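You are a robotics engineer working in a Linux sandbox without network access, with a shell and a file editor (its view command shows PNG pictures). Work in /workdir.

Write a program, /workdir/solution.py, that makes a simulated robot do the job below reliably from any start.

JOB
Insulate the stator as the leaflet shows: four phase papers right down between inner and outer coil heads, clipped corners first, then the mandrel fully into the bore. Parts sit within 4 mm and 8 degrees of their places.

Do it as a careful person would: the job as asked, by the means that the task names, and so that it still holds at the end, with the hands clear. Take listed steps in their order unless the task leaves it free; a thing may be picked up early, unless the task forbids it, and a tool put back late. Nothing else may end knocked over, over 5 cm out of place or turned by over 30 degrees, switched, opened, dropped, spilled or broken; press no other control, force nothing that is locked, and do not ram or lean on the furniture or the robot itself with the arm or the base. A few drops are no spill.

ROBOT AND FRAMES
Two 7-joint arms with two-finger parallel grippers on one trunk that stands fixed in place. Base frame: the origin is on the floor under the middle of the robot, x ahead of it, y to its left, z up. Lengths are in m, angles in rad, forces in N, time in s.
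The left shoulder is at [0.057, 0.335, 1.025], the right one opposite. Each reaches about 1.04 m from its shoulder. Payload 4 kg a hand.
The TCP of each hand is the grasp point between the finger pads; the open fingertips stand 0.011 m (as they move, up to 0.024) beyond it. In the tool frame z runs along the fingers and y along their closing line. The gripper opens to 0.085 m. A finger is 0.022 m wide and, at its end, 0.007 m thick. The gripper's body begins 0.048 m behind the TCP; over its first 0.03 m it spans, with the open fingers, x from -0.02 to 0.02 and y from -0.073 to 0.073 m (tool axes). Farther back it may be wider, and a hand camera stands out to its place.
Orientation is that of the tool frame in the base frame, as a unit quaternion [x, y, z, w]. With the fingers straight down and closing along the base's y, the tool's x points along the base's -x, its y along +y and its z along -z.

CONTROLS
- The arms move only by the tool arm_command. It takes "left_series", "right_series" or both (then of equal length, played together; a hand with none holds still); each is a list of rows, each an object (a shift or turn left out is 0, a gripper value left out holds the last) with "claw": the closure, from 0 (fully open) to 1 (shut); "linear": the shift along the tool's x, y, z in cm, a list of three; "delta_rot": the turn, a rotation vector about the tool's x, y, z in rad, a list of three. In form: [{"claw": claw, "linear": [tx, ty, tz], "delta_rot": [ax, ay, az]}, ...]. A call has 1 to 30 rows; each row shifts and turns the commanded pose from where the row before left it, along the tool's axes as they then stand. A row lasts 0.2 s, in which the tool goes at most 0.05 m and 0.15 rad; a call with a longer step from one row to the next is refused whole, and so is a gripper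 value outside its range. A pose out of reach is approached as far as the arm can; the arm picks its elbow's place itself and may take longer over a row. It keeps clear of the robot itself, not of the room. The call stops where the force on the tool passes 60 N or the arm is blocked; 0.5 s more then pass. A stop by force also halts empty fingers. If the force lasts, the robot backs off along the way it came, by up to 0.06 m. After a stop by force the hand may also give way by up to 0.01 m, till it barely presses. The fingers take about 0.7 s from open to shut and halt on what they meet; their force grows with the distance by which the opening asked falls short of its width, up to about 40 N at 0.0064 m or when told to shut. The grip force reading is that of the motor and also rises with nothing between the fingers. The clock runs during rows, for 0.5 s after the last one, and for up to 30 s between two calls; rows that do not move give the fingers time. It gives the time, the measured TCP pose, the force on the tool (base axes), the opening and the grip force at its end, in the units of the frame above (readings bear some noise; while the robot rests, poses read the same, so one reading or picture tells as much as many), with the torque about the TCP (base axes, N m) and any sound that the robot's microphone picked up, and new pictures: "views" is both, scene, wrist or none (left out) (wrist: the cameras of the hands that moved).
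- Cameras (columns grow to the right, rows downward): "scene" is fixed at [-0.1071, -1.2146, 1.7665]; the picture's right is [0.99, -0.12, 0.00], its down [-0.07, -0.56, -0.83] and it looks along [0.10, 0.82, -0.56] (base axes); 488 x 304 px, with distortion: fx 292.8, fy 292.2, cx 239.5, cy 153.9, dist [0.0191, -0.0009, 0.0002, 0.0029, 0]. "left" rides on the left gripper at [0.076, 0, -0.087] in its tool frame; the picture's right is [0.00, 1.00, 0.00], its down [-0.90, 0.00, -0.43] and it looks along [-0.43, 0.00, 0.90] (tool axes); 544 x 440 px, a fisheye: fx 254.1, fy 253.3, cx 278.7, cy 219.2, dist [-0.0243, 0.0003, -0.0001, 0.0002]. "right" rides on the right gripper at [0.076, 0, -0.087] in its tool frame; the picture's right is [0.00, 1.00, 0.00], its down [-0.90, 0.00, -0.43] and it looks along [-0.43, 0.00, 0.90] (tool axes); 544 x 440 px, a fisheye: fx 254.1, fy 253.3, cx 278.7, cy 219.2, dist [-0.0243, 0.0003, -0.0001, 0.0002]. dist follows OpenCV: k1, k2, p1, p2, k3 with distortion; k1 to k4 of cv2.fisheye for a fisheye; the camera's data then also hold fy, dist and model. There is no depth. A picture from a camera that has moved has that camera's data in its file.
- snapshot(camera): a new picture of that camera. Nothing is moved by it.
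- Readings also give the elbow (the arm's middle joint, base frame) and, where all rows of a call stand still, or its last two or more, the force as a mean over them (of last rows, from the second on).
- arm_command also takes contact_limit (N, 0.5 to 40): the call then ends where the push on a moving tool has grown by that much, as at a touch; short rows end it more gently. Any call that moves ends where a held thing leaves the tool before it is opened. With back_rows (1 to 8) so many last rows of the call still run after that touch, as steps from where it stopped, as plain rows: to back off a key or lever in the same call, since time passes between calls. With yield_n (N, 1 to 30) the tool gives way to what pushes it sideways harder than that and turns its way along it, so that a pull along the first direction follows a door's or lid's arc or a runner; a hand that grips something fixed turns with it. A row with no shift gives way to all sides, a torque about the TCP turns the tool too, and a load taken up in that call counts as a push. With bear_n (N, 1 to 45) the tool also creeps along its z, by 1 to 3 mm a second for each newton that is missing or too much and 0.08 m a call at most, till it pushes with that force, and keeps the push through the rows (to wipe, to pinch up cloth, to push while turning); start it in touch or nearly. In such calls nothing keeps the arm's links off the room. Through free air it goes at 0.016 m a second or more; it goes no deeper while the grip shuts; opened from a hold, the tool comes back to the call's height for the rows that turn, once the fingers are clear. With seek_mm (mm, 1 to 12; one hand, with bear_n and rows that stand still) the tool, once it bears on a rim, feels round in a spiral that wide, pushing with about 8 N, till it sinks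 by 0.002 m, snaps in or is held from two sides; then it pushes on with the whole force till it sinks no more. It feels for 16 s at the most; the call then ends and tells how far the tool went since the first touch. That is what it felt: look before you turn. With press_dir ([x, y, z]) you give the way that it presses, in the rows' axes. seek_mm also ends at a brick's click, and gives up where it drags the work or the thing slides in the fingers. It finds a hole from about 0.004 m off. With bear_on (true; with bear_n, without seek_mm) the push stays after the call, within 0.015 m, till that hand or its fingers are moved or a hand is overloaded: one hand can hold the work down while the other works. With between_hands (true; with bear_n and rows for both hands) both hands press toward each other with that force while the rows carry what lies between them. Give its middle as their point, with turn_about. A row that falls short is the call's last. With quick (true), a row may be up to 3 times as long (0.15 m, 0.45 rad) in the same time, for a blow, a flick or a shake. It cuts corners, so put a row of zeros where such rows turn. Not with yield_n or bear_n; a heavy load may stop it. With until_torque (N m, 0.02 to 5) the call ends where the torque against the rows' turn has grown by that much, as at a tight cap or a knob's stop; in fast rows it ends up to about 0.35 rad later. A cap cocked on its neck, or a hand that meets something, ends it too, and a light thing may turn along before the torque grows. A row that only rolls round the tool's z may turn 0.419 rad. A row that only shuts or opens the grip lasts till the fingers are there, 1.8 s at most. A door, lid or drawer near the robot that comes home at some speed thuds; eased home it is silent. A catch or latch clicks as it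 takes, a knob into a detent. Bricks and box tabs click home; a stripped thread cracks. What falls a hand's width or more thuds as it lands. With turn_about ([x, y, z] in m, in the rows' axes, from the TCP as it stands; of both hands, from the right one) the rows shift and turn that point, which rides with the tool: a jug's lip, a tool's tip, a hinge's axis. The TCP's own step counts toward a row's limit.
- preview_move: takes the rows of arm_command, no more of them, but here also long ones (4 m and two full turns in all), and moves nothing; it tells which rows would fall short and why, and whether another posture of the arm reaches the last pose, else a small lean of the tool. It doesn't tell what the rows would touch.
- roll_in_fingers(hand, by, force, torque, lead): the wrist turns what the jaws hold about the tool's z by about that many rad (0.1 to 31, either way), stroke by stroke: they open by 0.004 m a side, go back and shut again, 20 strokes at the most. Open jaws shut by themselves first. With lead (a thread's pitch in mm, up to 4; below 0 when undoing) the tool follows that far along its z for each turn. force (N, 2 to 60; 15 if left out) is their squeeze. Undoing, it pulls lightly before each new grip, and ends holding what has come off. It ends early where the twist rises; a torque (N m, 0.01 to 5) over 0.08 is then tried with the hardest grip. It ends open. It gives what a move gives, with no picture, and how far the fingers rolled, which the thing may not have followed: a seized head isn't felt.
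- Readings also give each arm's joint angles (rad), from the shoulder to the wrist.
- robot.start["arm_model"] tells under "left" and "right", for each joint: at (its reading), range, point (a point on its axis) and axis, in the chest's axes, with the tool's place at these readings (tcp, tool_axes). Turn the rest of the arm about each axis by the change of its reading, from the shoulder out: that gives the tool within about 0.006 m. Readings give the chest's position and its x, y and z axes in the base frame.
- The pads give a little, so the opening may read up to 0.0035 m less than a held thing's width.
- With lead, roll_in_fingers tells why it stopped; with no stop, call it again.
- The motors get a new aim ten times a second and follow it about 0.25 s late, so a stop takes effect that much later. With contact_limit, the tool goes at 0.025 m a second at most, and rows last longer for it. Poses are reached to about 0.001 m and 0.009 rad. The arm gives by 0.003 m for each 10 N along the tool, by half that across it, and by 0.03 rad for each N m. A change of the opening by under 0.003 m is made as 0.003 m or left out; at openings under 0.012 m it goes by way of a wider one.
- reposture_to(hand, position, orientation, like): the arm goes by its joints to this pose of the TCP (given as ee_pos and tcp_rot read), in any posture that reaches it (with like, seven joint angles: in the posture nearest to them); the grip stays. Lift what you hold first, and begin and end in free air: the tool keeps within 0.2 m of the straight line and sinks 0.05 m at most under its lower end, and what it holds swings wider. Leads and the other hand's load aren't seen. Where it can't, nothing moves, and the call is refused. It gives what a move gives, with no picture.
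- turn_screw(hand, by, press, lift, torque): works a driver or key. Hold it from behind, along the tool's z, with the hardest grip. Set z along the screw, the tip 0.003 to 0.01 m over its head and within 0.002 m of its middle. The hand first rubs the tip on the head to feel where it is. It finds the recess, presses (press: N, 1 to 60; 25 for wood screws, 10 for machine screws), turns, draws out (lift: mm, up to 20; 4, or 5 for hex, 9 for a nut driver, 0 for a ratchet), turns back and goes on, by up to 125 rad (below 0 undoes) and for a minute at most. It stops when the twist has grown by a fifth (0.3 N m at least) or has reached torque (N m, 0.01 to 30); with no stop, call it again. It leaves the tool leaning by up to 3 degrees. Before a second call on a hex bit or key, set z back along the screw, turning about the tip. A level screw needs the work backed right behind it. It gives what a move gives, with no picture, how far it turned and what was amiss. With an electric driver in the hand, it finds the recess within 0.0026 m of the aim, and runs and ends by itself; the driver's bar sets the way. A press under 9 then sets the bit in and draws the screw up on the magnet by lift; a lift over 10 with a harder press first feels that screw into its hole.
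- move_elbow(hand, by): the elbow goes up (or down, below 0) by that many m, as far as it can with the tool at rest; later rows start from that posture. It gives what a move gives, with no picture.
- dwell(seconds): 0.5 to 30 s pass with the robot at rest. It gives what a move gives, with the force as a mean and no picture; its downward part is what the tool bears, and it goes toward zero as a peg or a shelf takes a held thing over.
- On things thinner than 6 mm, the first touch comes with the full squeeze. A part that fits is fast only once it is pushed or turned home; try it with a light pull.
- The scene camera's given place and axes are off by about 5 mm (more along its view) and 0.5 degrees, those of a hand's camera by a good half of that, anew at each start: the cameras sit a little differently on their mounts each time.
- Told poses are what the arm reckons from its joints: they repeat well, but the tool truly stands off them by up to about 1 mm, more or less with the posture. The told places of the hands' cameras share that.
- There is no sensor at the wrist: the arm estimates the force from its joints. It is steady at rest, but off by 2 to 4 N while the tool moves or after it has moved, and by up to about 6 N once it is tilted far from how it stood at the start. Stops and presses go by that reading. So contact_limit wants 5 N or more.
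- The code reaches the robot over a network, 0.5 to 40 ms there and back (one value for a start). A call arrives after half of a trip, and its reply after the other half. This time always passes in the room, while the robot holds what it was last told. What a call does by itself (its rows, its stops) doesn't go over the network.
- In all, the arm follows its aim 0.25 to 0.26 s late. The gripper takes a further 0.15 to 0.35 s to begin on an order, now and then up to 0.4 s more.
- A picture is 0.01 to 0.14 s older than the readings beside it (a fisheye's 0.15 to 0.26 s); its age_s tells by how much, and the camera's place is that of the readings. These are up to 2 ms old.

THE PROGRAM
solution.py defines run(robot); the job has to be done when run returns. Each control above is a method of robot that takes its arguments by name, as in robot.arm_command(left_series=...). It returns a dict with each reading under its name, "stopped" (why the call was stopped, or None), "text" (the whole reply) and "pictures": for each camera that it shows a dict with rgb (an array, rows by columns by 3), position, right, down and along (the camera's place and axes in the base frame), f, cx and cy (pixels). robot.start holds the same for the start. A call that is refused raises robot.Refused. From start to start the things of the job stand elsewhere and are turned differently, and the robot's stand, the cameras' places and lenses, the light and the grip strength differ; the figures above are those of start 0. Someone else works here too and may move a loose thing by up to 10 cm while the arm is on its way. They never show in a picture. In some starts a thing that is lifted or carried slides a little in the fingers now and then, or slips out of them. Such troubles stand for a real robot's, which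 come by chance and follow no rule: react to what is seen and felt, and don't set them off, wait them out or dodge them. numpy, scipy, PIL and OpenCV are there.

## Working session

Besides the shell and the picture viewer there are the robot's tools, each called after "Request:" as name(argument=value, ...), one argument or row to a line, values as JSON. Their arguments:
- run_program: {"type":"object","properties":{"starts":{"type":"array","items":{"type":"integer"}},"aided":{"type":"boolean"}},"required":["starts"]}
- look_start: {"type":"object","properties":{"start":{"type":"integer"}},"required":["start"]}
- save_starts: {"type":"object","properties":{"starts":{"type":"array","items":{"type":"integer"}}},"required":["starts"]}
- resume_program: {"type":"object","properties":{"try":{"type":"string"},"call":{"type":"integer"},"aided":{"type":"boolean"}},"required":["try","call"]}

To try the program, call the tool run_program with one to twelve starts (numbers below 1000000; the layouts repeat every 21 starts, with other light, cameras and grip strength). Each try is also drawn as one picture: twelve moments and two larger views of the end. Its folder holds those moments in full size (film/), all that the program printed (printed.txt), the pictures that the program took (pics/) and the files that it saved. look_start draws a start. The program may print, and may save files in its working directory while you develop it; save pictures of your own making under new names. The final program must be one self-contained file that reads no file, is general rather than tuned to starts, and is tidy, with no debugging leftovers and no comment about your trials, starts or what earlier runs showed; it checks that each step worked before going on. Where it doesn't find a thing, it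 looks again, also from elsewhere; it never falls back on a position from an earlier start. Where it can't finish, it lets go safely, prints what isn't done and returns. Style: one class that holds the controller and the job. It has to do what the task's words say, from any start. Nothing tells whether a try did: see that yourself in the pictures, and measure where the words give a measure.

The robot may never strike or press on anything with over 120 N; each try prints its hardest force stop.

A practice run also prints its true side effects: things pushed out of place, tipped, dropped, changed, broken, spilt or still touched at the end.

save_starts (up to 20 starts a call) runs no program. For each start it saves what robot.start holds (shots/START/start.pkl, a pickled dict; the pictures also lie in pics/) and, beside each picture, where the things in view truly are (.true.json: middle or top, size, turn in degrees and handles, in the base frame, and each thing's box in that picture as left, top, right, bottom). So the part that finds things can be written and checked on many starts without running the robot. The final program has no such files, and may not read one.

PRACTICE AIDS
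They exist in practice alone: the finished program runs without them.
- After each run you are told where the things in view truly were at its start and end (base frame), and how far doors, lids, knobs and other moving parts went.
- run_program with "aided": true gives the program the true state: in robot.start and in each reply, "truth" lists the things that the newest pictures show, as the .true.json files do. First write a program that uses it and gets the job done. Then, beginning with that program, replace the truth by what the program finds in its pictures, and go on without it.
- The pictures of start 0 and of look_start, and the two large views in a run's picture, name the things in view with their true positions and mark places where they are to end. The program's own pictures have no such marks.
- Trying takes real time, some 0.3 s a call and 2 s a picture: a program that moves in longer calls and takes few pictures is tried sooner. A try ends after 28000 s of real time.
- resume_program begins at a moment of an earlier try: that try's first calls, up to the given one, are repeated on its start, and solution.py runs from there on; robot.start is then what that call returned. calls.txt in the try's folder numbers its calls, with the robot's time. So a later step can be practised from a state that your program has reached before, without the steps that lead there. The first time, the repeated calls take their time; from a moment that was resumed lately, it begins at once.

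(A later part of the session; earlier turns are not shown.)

```bash
cd /workdir && ls . src dev && wc -l src/* && cat src/a_head.py src/b_motion.py
```

```text
.:
__pycache__
build.sh
dev
pics
runs
shots
solution.py
src
start0

dev:
ba.py
base.py
col.py
drops.pkl
e0.npy
e1.py
ev.py
j.py
layouts.pkl
lib.py
mont.py
rect.py
sfit.py
show.py
slides.sh
t1.py
t2.py
t3.py
t4.py
t5.py
t6.py
t7.py
t8.py
t9.py
tri.py
where.py
wrap.py
x_deep.py
x_drop.py
x_edge.py
x_post.py

src:
a_head.py
b_motion.py
c_vision.py
d_job.py
  116 src/a_head.py
  144 src/b_motion.py
  358 src/c_vision.py
  292 src/d_job.py
  910 total
"""Insulate a stator: four phase papers between the coil heads, then the mandrel into the bore.

Poses are 4 x 4 matrices in the base frame. A paper's frame lies at its centre of curvature, level
with its lower edge, with x through its middle. The mandrel's frame lies in the middle of its foot.
The stator's frame lies on the floor under its axis, with x through the gap opposite a clamp.
"""
import itertools
from types import SimpleNamespace

import cv2
import numpy as np
from numpy.linalg import inv, norm
from scipy.ndimage import gaussian_filter1d
from scipy.spatial.transform import Rotation

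HANDS = ("left", "right")
UP = np.array([0.0, 0.0, 1.0])

# The arm and the hand.
UPPER_ARM, FOREARM, WRIST_TO_TCP = 0.421, 0.314, 0.3095
REACH = 0.722
EASY_JOINTS = [0.0, 0.0, 0.0, 1.6, 0.0, 1.5, 0.0]
FINGER_WIDTH, FINGER_TIP = 0.022, 0.0236
CAMERA = np.array([0.076, 0.0, -0.087])
HAND_BALLS = np.array([[0, 0, 0.005, 0.02], [0, 0.025, -0.045, 0.03], [0, -0.025, -0.045, 0.03],
                       [0, 0, -0.09, 0.048], [0, 0, -0.14, 0.05], [0, 0, -0.2, 0.05],
                       [0.085, 0, -0.1, 0.025], [-0.055, 0, -0.105, 0.028]])

# The parts: heights above the floor, radii and sizes.
BENCH, PLATE_TOP, CORE_TOP, COIL_TOP = 0.74, 0.752, 0.846, 0.866
PLATE_RADIUS, CORE_RADIUS, BORE_RADIUS = 0.097, 0.066, 0.040
PAPER_RADIUS, PAPER_HEIGHT, PAPER_SPAN, PAPER_CLIP = 0.05, 0.036, np.radians(30), 0.006
HOLDER_TOP, RIB_TOP, HOLDER_HALF = 0.752, 0.764, (0.082, 0.04)
HOLDER_SLOTS = -0.1055 + 0.04 * np.arange(4)
MANDREL_STEPS = ((0.039, 0.0, 0.05), (0.046, 0.05, 0.063), (0.0215, 0.063, 0.107))
MANDREL_SEAT = COIL_TOP - 0.05
GAPS = {"far": 0.0, "right": -np.pi / 2, "near": np.pi, "left": np.pi / 2}

# Mixes of red, green and blue in which a part stands out from what lies behind it.
PAPER_MIX, WOOD_MIX, CREAM_MIX = (-0.55, 0, 1), (1, -0.5, -0.5), (0, 1, -0.7)
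GREY_MIX, COPPER_MIX, YELLOW_MIX = (1 / 3, 1 / 3, 1 / 3), (1, -1, 0), (0, 1, -1)


class StatorJob:
    """The controller of both arms and the job itself."""

    def __init__(self, robot):
        self.robot = robot
        self.state = robot.start
        self.aim = {hand: self.pose(hand) for hand in HANDS}
        chest = np.array(self.state["chest position"])
        self.shoulder = {hand: chest + self.state["arm_model"][hand]["point"][1] for hand in HANDS}
        self.active = None
        self.surveyed = set()
        # What is believed of the stator (x, y, yaw) and of both cameras' mounts, and how firmly.
        self.belief = np.zeros(15)
        self.firmness = np.diag(np.r_[1, 1, 1, np.tile([0.002] * 3 + [0.005] * 3, 2)] ** -2.0)
        self.holder = None
        self.mandrel = None
        self.papers = []
        self.todo = list(GAPS) + ["mandrel"]

    # ---------------------------------------------------------------- geometry

    @staticmethod
    def frame(shift=(0, 0, 0), turn=(0, 0, 0)):
        """The pose with this position and rotation vector."""
        pose = np.eye(4)
        pose[:3, :3] = cv2.Rodrigues(np.array(turn, float))[0]
        pose[:3, 3] = shift
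        return pose

    @classmethod
    def upright(cls, x, y, z, yaw=0.0):
        return cls.frame((x, y, z), (0, 0, yaw))

    @classmethod
    def raised(cls, pose, height):
        return cls.frame(height * UP) @ pose

    @classmethod
    def fingers_down(cls, heading, lean=0.0):
        """Tool axes with the camera looking toward heading and the wrist leaning that way."""
        return cls.frame(turn=heading * UP) @ cls.frame(turn=(0, np.pi + lean, 0))

    @staticmethod
    def placed(pose, points):
        return np.asarray(points, float) @ pose[:3, :3].T + pose[:3, 3]

    @staticmethod
    def polar(radius, angle, z):
        return np.stack(np.broadcast_arrays(radius * np.cos(angle), radius * np.sin(angle), z), -1)

    @staticmethod
    def turn_of(pose):
        return Rotation.from_matrix(pose[:3, :3]).as_rotvec()

    @classmethod
    def apart(cls, first, second):
        """The distance and the angle between two poses."""
        step = inv(first) @ second
        return norm(step[:3, 3]), norm(cls.turn_of(step))

    @classmethod
    def between(cls, first, second, share):
        step = inv(first) @ second
        return first @ cls.frame(share * step[:3, 3], share * cls.turn_of(step))

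    @property
    def stator(self):
        return self.upright(*self.belief[:2], 0, self.belief[2])

    def seat(self, gap):
        """The pose in which a paper is to end."""
        return self.stator @ self.upright(0, 0, CORE_TOP, GAPS[gap])

    # ---------------------------------------------------------------- moving the arms

    def pose(self, hand):
        turn = Rotation.from_quat(self.state[hand + "_tcp_rot"]).as_rotvec()
        return self.frame(self.state[hand + "_ee_pos"], turn)

    def posture(self, hand, tool):
        """The wrist's distance from the shoulder, its bend and its roll, with the elbow up."""
        wrist = tool[:3, 3] - WRIST_TO_TCP * tool[:3, 2] - self.shoulder[hand]
        distance = norm(wrist)
        out = wrist / distance
        up = UP - out * out[2]
        cosine = min((UPPER_ARM ** 2 + distance ** 2 - FOREARM ** 2) / (2 * UPPER_ARM * distance), 1)
        forearm = (wrist - UPPER_ARM * (cosine * out + np.sqrt(1 - cosine ** 2) * up / norm(up))) @ tool[:3, :3]
        return distance, np.arccos(forearm[2] / norm(forearm)), np.arctan2(forearm[1], forearm[0])

    def strain(self, hand, tool, rise=0.0):
        """How awkward the pose is for the arm, also so much higher; huge where it is out of reach."""
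        cost = 0.0
        for height in {0.0, rise}:
            distance, bend, roll = self.posture(hand, self.raised(tool, height))
            over = np.maximum([(distance - 0.66) / 0.04, (0.42 - distance) / 0.07, (0.65 - bend) / 0.2,
                               (bend - 1.7) / 0.15, (abs(roll) - 2.2) / 0.35], 0)
            beyond = distance > REACH or bend > 1.95 or abs(roll) > 2.85
            cost = max(cost, over @ over + 100 * beyond)
        return cost

    def crowding(self, tool, mandrel_too=True):
        """How near the hand comes to the stator and the mandrel; huge where it would touch."""
        posts = [(self.stator, CORE_RADIUS + 0.002, CORE_TOP + PAPER_HEIGHT), (self.stator, PLATE_RADIUS, 0.79)]
        if mandrel_too and self.mandrel is not None:
            posts.append((self.mandrel, MANDREL_STEPS[1][0], self.mandrel[2, 3] + MANDREL_STEPS[2][2]))
        balls = self.placed(tool, HAND_BALLS[:, :3])
        room = min(np.min(np.hypot(np.maximum(norm(balls[:, :2] - post[:2, 3], axis=1) - radius, 0),
                                   np.maximum(balls[:, 2] - top, 0)) - HAND_BALLS[:, 3])
                   for post, radius, top in posts)
        return (max(0.03 - room, 0) / 0.012) ** 2 + 100 * (room < 0.005)

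    def homeward(self, hand, point):
        """The heading from a point toward the hand's shoulder."""
        return np.arctan2(self.shoulder[hand][1] - point[1], self.shoulder[hand][0] - point[0])

    def within_reach(self, hand, tool):
        """The pose, drawn level toward the shoulder as far as the arm needs."""
        wrist = tool[:3, 3] - WRIST_TO_TCP * tool[:3, 2] - self.shoulder[hand]
        excess = max(1 - np.sqrt(REACH ** 2 - wrist[2] ** 2) / norm(wrist[:2]), 0)
        return self.frame(-excess * wrist * (1, 1, 0)) @ tool

    def line(self, start, goal, pace):
        distance, angle = self.apart(start, goal)
        count = int(max(distance / pace, angle / min(0.12, 10 * pace))) + 1
        return [self.between(start, goal, (row + 1) / count) for row in range(count)]

    def sweep(self, hand, start, goal, pace):
        """Poses from start to goal that turn the wrist the way that keeps it off its roll limit."""
        def parts(tool):
            axis = np.cross(-UP, tool[:3, 2])
            swing = axis / (norm(axis) + 1e-12) * np.arctan2(norm(axis), -tool[2, 2])
            level = self.frame(turn=-swing) @ tool
            return np.r_[tool[:3, 3], swing, np.arctan2(-level[1, 0], -level[0, 0])]

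        def nearest(angle, wanted):
            return angle + 2 * np.pi * np.round((wanted - angle) / (2 * np.pi))

        joint = self.state[hand + "_joint angles"][6] * (1 if hand == "right" else -1)
        roll = self.posture(hand, goal)[2] - nearest(self.posture(hand, start)[2], joint)
        first = parts(start)
        change = parts(goal) - first
        change[6] = nearest(change[6], roll)
        count = int(max(norm(change[:3]) / pace, norm(change[3:]) / 0.11)) + 1
        path = [start]
        for at in first + np.outer(np.arange(1, count + 1) / count, change):
            tool = self.within_reach(hand, self.frame(at[:3], at[3:6]) @ self.fingers_down(at[6]))
            path += self.line(path[-1], tool, 0.048)
        return path[1:]

    def play(self, hand, path, **options):
        """Run the tool through the poses; tell whether it got to the last one."""
        steps = [inv(before) @ after for before, after in zip([self.aim[hand]] + path, path)]
        rows = [{"linear": (100 * step[:3, 3]).tolist(), "delta_rot": self.turn_of(step).tolist()}
                for step in steps]
        for first in range(0, len(rows), 30):
            self.state = self.robot.arm_command(**{hand + "_series": rows[first:first + 30]}, **options)
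            if self.state["stopped"]:
                break
        here = self.pose(hand)
        distance, angle = self.apart(here, path[-1])
        arrived = not self.state["stopped"] and distance < 0.006 and angle < 0.04
        self.aim[hand] = self.between(path[-1], here, 0.4) if arrived else here
        return arrived

    def move(self, hand, goal, pace=0.02, **options):
        return self.play(hand, self.line(self.aim[hand], goal, pace), **options)

    def settle(self, hand, goal):
        """A short move that is repeated until the tool stands close to its goal."""
        for _ in range(3):
            arrived = self.move(hand, goal, 0.005)
            distance, angle = self.apart(self.pose(hand), goal)
            if not arrived or distance + 0.05 * angle < 0.001:
                break
        return arrived

    def fly(self, hand, goal, level=0.96, pace=0.04):
        """Go up to the level, across at or above it, and down to the goal."""
        start = self.aim[hand]
        up, over = (self.within_reach(hand, self.raised(tool, max(level - tool[2, 3], 0))) for tool in (start, goal))
        path = self.line(start, up, pace) + [up] + self.sweep(hand, up, over, pace) + [over]
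        return self.play(hand, path + self.line(over, goal, 0.03))

    def open_to(self, hand, width):
        row = {"claw": float(np.clip(1 - width / 0.085, 0, 1))}
        self.state = self.robot.arm_command(**{hand + "_series": [row, row]})

    def holds(self, hand, least, most):
        return least < self.state[hand + "_width"] < most and self.state[hand + "_grasp_force"] > 10

    def park(self, hand):
        """Take the hand up and out to its own side, with the elbow up and no joint near its limit."""
        place = self.shoulder[hand] + (0.33, 0.12 * np.sign(self.shoulder[hand][1]), 0.1)
        tool = self.frame(place) @ self.fingers_down(self.homeward(hand, place))
        self.fly(hand, tool, level=0.99)
        if np.max(np.abs(np.subtract(self.state[hand + "_joint angles"], EASY_JOINTS))) > 1:
            self.state = self.robot.reposture_to(hand=hand, position=place.tolist(), like=EASY_JOINTS,
                                                 orientation=Rotation.from_matrix(tool[:3, :3]).as_quat().tolist())
            self.aim[hand] = self.pose(hand)

    def use(self, hand):
        """Make room for this hand."""
        if self.active not in (hand, None):
            self.park(self.active)
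        self.active = hand

    def look_at(self, hand, target, distance, turn=0.0):
        """Take a picture of the target from above, with the hand turned so far from its easiest heading."""
        choices = []
        for lean, share in itertools.product(np.radians(np.arange(0, 46, 5)), (1, 0.75, 0.5, 0)):
            tool = self.fingers_down(self.homeward(hand, target) + share * turn, lean)
            tool[:3, 3] = target - self.placed(tool, CAMERA + distance * np.array([-0.13, 0, 0.99]))
            choices.append((self.strain(hand, tool) + (lean / 0.35 - 1) ** 2 + 3 * (1 - share), tool))
        self.use(hand)
        self.fly(hand, self.within_reach(hand, min(choices, key=lambda choice: choice[0])[1]), level=0.94)
        return self.look(hand)
```

```bash
cd /workdir && cat src/c_vision.py
```

```text
    # ---------------------------------------------------------------- pictures

    def view_of(self, hand, picture):
        """A hand camera's picture with its geometry and a mask of what the gripper leaves clear."""
        told = np.eye(4)
        told[:3] = np.transpose([picture[key] for key in ("right", "down", "along", "position")])
        rgb = cv2.GaussianBlur(picture["rgb"].astype(np.float32), (0, 0), 0.7)
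        view = SimpleNamespace(hand=hand, rgb=rgb, told=told, tool=self.pose(hand), drift=np.zeros(3),
                               focal=np.array([picture["f"], picture["fy"]]), dist=picture["dist"],
                               centre=np.array([picture["cx"], picture["cy"]]))
        view.eye = self.eye_of(view, self.belief, view.drift)
        half = self.state[hand + "_width"] / 2
        tip = FINGER_TIP + 0.002 - 7 * half ** 2
        finger = itertools.product((half - 0.002, half + 0.011), (-0.045, tip))
        link = (half + 0.01, -0.055), (half + 0.034, tip - 0.047), (0.08, -0.065), (0.02, -0.08)
        body = itertools.product((0, 0.05), (-0.05, -0.08))
        side = np.array([[(x, y, z) for y, z in outline for x in (-0.014, 0.014)]
                         for outline in (finger, link, body)])
        gripper = self.draw(view, self.placed(view.tool, np.r_[side, side * (1, -1, 1)]), (0, 0),
                            rgb.shape[1::-1])
        rows, columns = np.indices(gripper.shape)
        inside = np.hypot(columns - view.centre[0], rows - view.centre[1]) < 1.03 * view.focal[0]
        view.clear = (inside & (gripper == 0) & (rows < 360)).astype(np.float32)
        return view

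    def look(self, hand):
        self.state = self.robot.dwell(seconds=0.5)
        return self.view_of(hand, self.robot.snapshot(camera=hand)["pictures"][hand])

    def eye_of(self, view, belief, drift):
        """The camera's pose, corrected for its mount and for the arm's error in this posture."""
        mount = belief[3:].reshape(2, 6)[HANDS.index(view.hand)]
        return self.frame(drift) @ view.told @ self.frame(mount[:3], mount[3:])

    @staticmethod
    def project(view, points):
        ray = (points - view.eye[:3, 3]) @ view.eye[:3, :3]
        off = np.hypot(ray[..., 0], ray[..., 1]) + 1e-12
        angle = np.arctan2(off, ray[..., 2])
        bent = angle * np.polyval([*view.dist[3::-1], 1], angle ** 2)
        return ray[..., :2] * (bent / off)[..., None] * view.focal + view.centre

    @staticmethod
    def sample(image, pixels):
        pixels = pixels.astype(np.float32)
        return cv2.remap(image, pixels[..., 0], pixels[..., 1], cv2.INTER_LINEAR)

    def draw(self, view, pieces, corner, size):
        """How much of each pixel in a window the convex pieces cover."""
        canvas = np.zeros((4 * size[1], 4 * size[0]), np.uint8)
        for piece in self.project(view, pieces):
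            points = np.round(((piece - corner) * 4 + 1.5) * 16).astype(np.int32)
            cv2.fillConvexPoly(canvas, cv2.convexHull(points), 255, cv2.LINE_8, 4)
        return cv2.resize(canvas, tuple(size), interpolation=cv2.INTER_AREA).astype(np.float32) / 255

    # ---------------------------------------------------------------- finding things

    def spot(self, view, mask, height, template, around, reach, yaws=(0.0,), cell=0.003):
        """Slide a flat template over a colour mask mapped onto a level; give the best scores and poses."""
        steps = np.arange(-reach, reach, cell)
        x, y = np.meshgrid(around[0] + steps, around[1] + steps, indexing="ij")
        pixels = self.project(view, np.stack([x, y, np.full_like(x, height)], -1))
        clear = self.sample(view.clear, pixels)
        seen = self.sample(mask.astype(np.float32), pixels) * clear
        near = np.arange(-int(0.12 / cell), int(0.12 / cell) + 1) * cell
        u, v = np.meshgrid(near, near, indexing="ij")

        def share(zone):
            kernel = (zone / zone.sum()).astype(np.float32)
            part, whole = (cv2.filter2D(layer, -1, kernel, borderType=cv2.BORDER_CONSTANT) for layer in (seen, clear))
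            return part / np.maximum(whole, 0.7)

        zones = (template(u * np.cos(yaw) + v * np.sin(yaw), v * np.cos(yaw) - u * np.sin(yaw)) for yaw in yaws)
        scores = np.array([share(inside) - share(outside) for inside, outside in zones])
        peaks = []
        for _ in range(3):
            turn, *at = np.unravel_index(scores.argmax(), scores.shape)
            peaks.append((scores.max(), self.upright(x[tuple(at)], y[tuple(at)], 0, yaws[turn])))
            scores[:, np.hypot(x - x[tuple(at)], y - y[tuple(at)]) < 0.08] = 0
        return peaks

    def match(self, views, mix, pieces, pose, pivot, spread, scales=(4, 2, 1)):
        """Shift and turn a part about pivot until its drawn outline agrees with the pictures.

        spread tells how far it may plausibly lie off along and about the pivot's axes. The result
        holds the pose, the part's contrast to its background and the likeness (at most 1).
        """
        free = np.flatnonzero(spread)
        spread = np.array(spread, float)[free]
        steps = np.where(free < 3, 0.0005, 0.015)

        def moved(values):
            change = np.zeros(6)
            change[free] = values
            return pivot @ self.frame(change[:3], change[3:]) @ inv(pivot) @ pose

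        values = np.zeros(len(free))
        contrast = likeness = 0.0
        for scale in scales:
            windows = [self.window(view, mix, self.placed(moved(values), pieces), scale) for view in views]
            windows = [window for window in windows if window]
            if not windows:
                break
            seen = np.concatenate([window.seen for window in windows])

            def drawn(at):
                return np.concatenate([window.draw(self.placed(moved(at), pieces)) for window in windows])

            for _ in range(8):
                model = drawn(values)
                contrast = seen @ model / (model @ model + 1e-6)
                likeness = contrast * norm(model) / (norm(seen) + 1e-6)
                slopes = [(drawn(values + step) - drawn(values - step)) / (2 * step.sum())
                          for step in np.diag(steps)]
                slopes = np.transpose([max(contrast, 10.0) * slope for slope in slopes] + [model])
                rest = seen - contrast * model
                trust = 1 / (np.mean(rest ** 2) * 12 * (1 + scale ** 2) + 1e-6)
                prior = np.r_[spread ** -2, 1e-6]
                change = np.linalg.solve(trust * slopes.T @ slopes + np.diag(prior),
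                                         trust * slopes.T @ rest - prior * np.r_[values, 0])[:-1]
                values += change
                if np.all(np.abs(change) < 0.1 * scale * steps):
                    break
        return SimpleNamespace(pose=moved(values), contrast=contrast, likeness=likeness)

    def window(self, view, mix, pieces, scale):
        """The band-passed pixels around a part's outline, and a way to draw the part just so."""
        pixels = self.project(view, pieces).reshape(-1, 2)
        low = np.maximum(pixels.min(0) - 7 * scale - 4, 0).astype(int)
        high = np.minimum(pixels.max(0) + 7 * scale + 4, view.clear.shape[::-1]).astype(int)
        if np.any(high - low < 8):
            return None
        box = np.s_[low[1]:high[1], low[0]:high[0]]
        clear = view.clear[box]
        cover = (self.draw(view, pieces, low, high - low) > 0.2).astype(np.uint8)
        brush = cv2.getStructuringElement(cv2.MORPH_ELLIPSE, (6 * scale + 5,) * 2)
        used = (cv2.morphologyEx(cover, cv2.MORPH_GRADIENT, brush) > 0) & (clear > 0)
        if np.sum(cover * clear) < 15 or not used.any():
            return None
        widths = (0.7 * scale, 2.5 * scale + 1)
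        weights = [cv2.GaussianBlur(clear, (0, 0), width)[used] for width in widths]

        def band(image):
            fine, coarse = (cv2.GaussianBlur(image * clear, (0, 0), width)[used] / weight
                            for width, weight in zip(widths, weights))
            return (fine - coarse).astype(float)

        def draw(at):
            return band(cv2.GaussianBlur(self.draw(view, at, low, high - low), (0, 0), 1.1))

        return SimpleNamespace(seen=band(view.rgb[box] @ np.float32(mix)), draw=draw)

    def paper_pieces(self, hidden=0.0):
        """A paper as convex pieces, without so much of its lower part."""
        clip = PAPER_CLIP / PAPER_RADIUS
        angles = np.r_[-PAPER_SPAN, np.linspace(clip - PAPER_SPAN, PAPER_SPAN - clip, 9), PAPER_SPAN]
        lower = np.maximum(np.r_[PAPER_CLIP, np.zeros(9), PAPER_CLIP], hidden)
        ribs = np.stack([self.polar(PAPER_RADIUS + side, angles, z)
                         for side in (-0.0004, 0.0004) for z in (lower, PAPER_HEIGHT)], 1)
        return np.concatenate([ribs[:-1], ribs[1:]], 1)

    def mandrel_pieces(self):
        angles = np.linspace(0, 2 * np.pi, 48, endpoint=False)
        return np.array([np.r_[self.polar(radius, angles, low), self.polar(radius, angles, high)]
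                         for radius, low, high in MANDREL_STEPS])

    @staticmethod
    def holder_pieces():
        cuts = np.linspace(-HOLDER_HALF[0], HOLDER_HALF[0], 5)
        return np.array([list(itertools.product(ends, (-HOLDER_HALF[1], 0, HOLDER_HALF[1]),
                                                (HOLDER_TOP - 0.005, HOLDER_TOP)))
                         for ends in zip(cuts, cuts[1:])])

    def spot_stator(self, view, around, reach, cell=0.003):
        """The ring of copper coil heads."""
        def ring(u, v):
            radius = np.hypot(u, v)
            return abs(radius - 0.049) < 0.008, (radius < 0.028) | (abs(radius - 0.076) < 0.006)

        red, green, _ = view.rgb.transpose(2, 0, 1)
        return self.spot(view, (red > 1.55 * green) & (red > 40), COIL_TOP - 0.003, ring, around, reach,
                         cell=cell)[0]

    def spot_papers(self, view):
        """The papers that stand in the wooden holder."""
        def board(u, v):
            beyond = np.maximum(abs(u) - HOLDER_HALF[0], abs(v) - HOLDER_HALF[1])
            return beyond < -0.002, abs(beyond - 0.01) < 0.007

        red, green, blue = view.rgb.transpose(2, 0, 1)
        wood = (red > 1.1 * green) & (red < 1.7 * green) & (blue < 0.75 * red) & (red > 25)
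        rows = [[]]
        for score, rough in self.spot(view, wood, HOLDER_TOP, board, self.belief, 0.48,
                                      np.radians(np.arange(0, 180, 6)), 0.004):
            if score > 0.4:
                holder = self.match([view], WOOD_MIX, self.holder_pieces(), rough, rough,
                                    (0.01, 0.01, 0, 0, 0, 0.1), (3, 1)).pose
                for flip in (0, np.pi):
                    slots = [holder @ self.upright(0, 0, HOLDER_TOP, flip) @ self.frame((x, 0, 0))
                             for x in HOLDER_SLOTS]
                    papers = (self.match_in_holder(view, slot) for slot in slots)
                    rows.append([paper for paper in papers if paper is not None])
        return max(rows, key=len)

    def spot_mandrel(self, view):
        """The cream mandrel standing on the bench, or None."""
        def disc(u, v):
            radius = np.hypot(u, v)
            return radius < 0.042, abs(radius - 0.068) < 0.008

        red, green, blue = view.rgb.transpose(2, 0, 1)
        cream = (red > 1.04 * green) & (red < 1.33 * green) & (blue < 0.8 * red) & (red > 70)
        for score, rough in self.spot(view, cream, BENCH + 0.055, disc, self.belief, 0.45):
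            if score > 0.55:
                mandrel = self.match_mandrel(view, self.raised(rough, BENCH), (0.01, 0.01, 0, 0, 0, 0))
                if mandrel is not None:
                    return mandrel
        return None

    def match_in_holder(self, view, pose):
        """The paper that stands near this pose in the holder, or None."""
        middle = self.frame((PAPER_RADIUS, 0, 0))
        fit = self.match([view], PAPER_MIX, self.paper_pieces(RIB_TOP - HOLDER_TOP), pose, pose @ middle,
                         (0.002, 0.002, 0, 0, 0, 0.03), (3, 2, 1))
        near = self.apart(pose @ middle, fit.pose @ middle)[0] < 0.008
        return fit.pose if near and fit.contrast > 20 and fit.likeness > 0.7 else None

    def match_in_gap(self, views, gap):
        """The paper that stands in this gap, or None."""
        seat = self.seat(gap)
        fit = self.match(views, PAPER_MIX, self.paper_pieces(COIL_TOP - CORE_TOP - 0.003), seat, seat,
                         (0.0007, 0.0007, 0.001, 0, 0, 0.1))
        return fit.pose if fit.contrast > 30 and fit.likeness > 0.6 else None

    def match_mandrel(self, view, pose, spread, pivot=None):
        """The mandrel near this pose, or None."""
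        fit = self.match([view], CREAM_MIX, self.mandrel_pieces(), pose, pose if pivot is None else pivot, spread)
        return fit.pose if fit.contrast > 12 and fit.likeness > 0.6 else None

    # ---------------------------------------------------------------- measuring the stator

    def stator_marks(self, eye):
        """Edges and lines of the stator that show from eye, in its own frame.

        Each set is (colour mix, is it a line, points, points next along it, points on its bright side).
        """
        def radius_at(points, z):
            crossing = points + (eye - points) * ((z - points[:, 2]) / (eye[2] - points[:, 2]))[:, None]
            return norm(crossing[:, :2], axis=1)

        def coil_outline(angles):
            outward = eye[0] * np.cos(angles) + eye[1] * np.sin(angles) - 0.0589
            across, up = 0.002 * (eye[2] - 0.8561), -0.008 * outward
            length = np.hypot(across, up)
            return self.polar(0.0589 + 0.002 * across / length, angles, 0.8561 + 0.008 * up / length)

        def shown(mix, line, points, along, bright, visible):
            return mix, line, points[visible], along[visible], bright[visible]

        quarters = np.arange(4)[:, None] * np.pi / 2
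        a = np.radians(np.arange(0, 360, 4.0))
        rim = self.polar(PLATE_RADIUS, a, PLATE_TOP)
        marks = [shown(GREY_MIX, False, rim, self.polar(PLATE_RADIUS, a + 0.01, PLATE_TOP),
                       self.polar(PLATE_RADIUS - 0.002, a, PLATE_TOP),
                       np.min([radius_at(rim, z) for z in (0.775, 0.81, CORE_TOP, COIL_TOP)], 0) > 0.07)]
        a = (quarters + np.radians(np.r_[-32:-13:3, 14:33:3])).ravel()
        marks.append(shown(COPPER_MIX, False, coil_outline(a), coil_outline(a + 0.01),
                           self.polar(0.0589, a, 0.8561), radius_at(coil_outline(a), 0.864) > 0.053))
        a, z = (grid.ravel() for grid in np.meshgrid(np.radians(np.arange(7.5, 360, 15)),
                                                     (0.838, 0.832, 0.826, 0.818)))
        slots = self.polar(BORE_RADIUS, a, z)
        facing = (BORE_RADIUS - eye[0] * np.cos(a) - eye[1] * np.sin(a)) / norm(eye - slots, axis=1)
        marks.append(shown(YELLOW_MIX, True, slots, slots + 0.001 * UP, self.polar(BORE_RADIUS, a + 0.02, z),
                           (radius_at(slots, COIL_TOP) < BORE_RADIUS) & (facing > 0.2)))
        for side in (1, -1):
            a, r = (grid.ravel() for grid in np.meshgrid(quarters + np.pi / 4 + side * 0.1775,
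                                                         (0.053, 0.055, 0.057)))
            marks.append((YELLOW_MIX, False, self.polar(r, a, COIL_TOP), self.polar(r + 0.001, a, COIL_TOP),
                          self.polar(r, a - side * 0.02, COIL_TOP)))
        return marks

    def trace(self, view, mix, line, points, along, bright, reach):
        """Search across each mark for its edge or line; give directions, offsets and weights."""
        at = self.project(view, points)
        tangent = self.project(view, along) - at
        tangent /= norm(tangent, axis=1)[:, None]
        normal = tangent[:, ::-1] * (-1, 1)
        normal *= np.sign(np.sum((self.project(view, bright) - at) * normal, 1))[:, None]
        reach = min(reach, 4) if line else reach
        steps = np.arange(-reach - 3, reach + 3.01, 0.5)
        image = view.rgb @ np.float32(mix)
        profile = np.mean([self.sample(image, (at + k * tangent)[:, None] + normal[:, None] * steps[:, None])
                           for k in (-1, 0, 1)], 0)
        answer = (-20 * gaussian_filter1d(profile, 3, order=2) if line
                  else 4 * gaussian_filter1d(profile, 1.6, order=1))[:, 5:-5]
        steps, each = steps[5:-5], np.arange(len(at))
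        best = (answer * np.exp(-0.5 * (steps / reach) ** 2))[:, 1:-1].argmax(1) + 1
        climb = np.sign(answer[each, best + 1] - answer[each, best - 1]).astype(int)
        best = np.clip(best + climb * (answer[each, best + climb] > answer[each, best]), 1, len(steps) - 2)
        before, peak, after = (answer[each, best + k] for k in (-1, 0, 1))
        offset = steps[best] + 0.25 * (before - after) / np.minimum(before - 2 * peak + after, -1e-6)
        found = (peak >= before) & (peak >= after) & (peak > 3)
        found &= self.sample(view.clear, at[None])[0] > 0.99
        return normal, offset * found, found * np.clip(peak / 15, 0, 1)

    def measure_stator(self, view, seen_at=None):
        """Refine the stator's pose, the camera's mount and the view's drift; tell whether it fitted."""
        def pixels(values, points):
            view.eye = self.eye_of(view, values[:15], values[15:])
            return self.project(view, self.placed(self.upright(*values[:2], 0, values[2]), points))

        prior = np.zeros((18, 18))
        prior[:15, :15], prior[15:, 15:] = self.firmness, np.eye(3) / 0.0006 ** 2
        expected = np.r_[self.belief, 0, 0, 0]
        values = expected.copy()
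        if seen_at is not None:
            values[15:17] = self.belief[:2] - seen_at[:2, 3]
        for reach in (8, 6, 4, 3, 2.5, 2.5):
            stator = self.upright(*values[:2], 0, values[2])
            view.eye = self.eye_of(view, values[:15], values[15:])
            marks = [mark for mark in self.stator_marks((inv(stator) @ view.eye)[:3, 3]) if len(mark[2])]
            traces = [self.trace(view, mix, line, *(self.placed(stator, p) for p in sets), reach)
                      for mix, line, *sets in marks]
            normal, offset, weight = (np.concatenate(part) for part in zip(*traces))
            points = np.concatenate([mark[2] for mark in marks])
            now = pixels(values, points)
            slopes = np.transpose([np.sum((pixels(values + step, points) - now) * normal, 1) / 1e-5
                                   for step in 1e-5 * np.eye(18)])
            change = np.zeros(18)
            for _ in range(8):
                trust = weight / (1 + ((offset - slopes @ change) / max(0.6, reach / 4)) ** 2)
                firmness = slopes.T @ (slopes * trust[:, None]) + prior
                change = np.linalg.solve(firmness, slopes.T @ (trust * offset) + prior @ (expected - values))
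            values += change
        agreeing = np.sum((weight > 0) & (abs(offset) < 0.8))
        fitted = agreeing > max(35, 0.5 * np.sum(weight > 0))
        view.quality = (int(agreeing), int(np.sum(weight > 0)), len(weight))
        if fitted:
            self.belief, view.drift = values[:15], values[15:]
            self.firmness = inv(inv(firmness)[:15, :15])
        view.eye = self.eye_of(view, self.belief, view.drift)
        return fitted

    def stator_yaw(self, views):
        """The tapes on the coil heads give the yaw within a quarter turn; the three clamps settle it."""
        angles = np.radians(np.arange(0, 360, 1.0))

        def profile(view, centre, mix, radii, z):
            points = self.placed(centre, self.polar(np.array(radii)[:, None], angles, z))
            return self.sample(view.rgb @ np.float32(mix), self.project(view, points)).mean(0)

        tapes = sum(profile(view, centre, YELLOW_MIX, (0.052, 0.054, 0.056), COIL_TOP) for view, centre in views)
        tapes = np.convolve(np.tile(tapes.reshape(4, 90).sum(0), 3), np.ones(21), "same")[90:180]
        yaw = int(tapes.argmax()) - 45
        plate = sum(profile(view, centre, GREY_MIX, (0.08, 0.085, 0.09), PLATE_TOP + 0.006) for view, centre in views)
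        plate = np.convolve(np.tile(plate.reshape(3, 120).sum(0), 3), np.ones(11), "same")[120:240]
        return np.radians(min(yaw + 90 * np.arange(-1, 3), key=lambda at: plate[(at + 180) % 120]))
```

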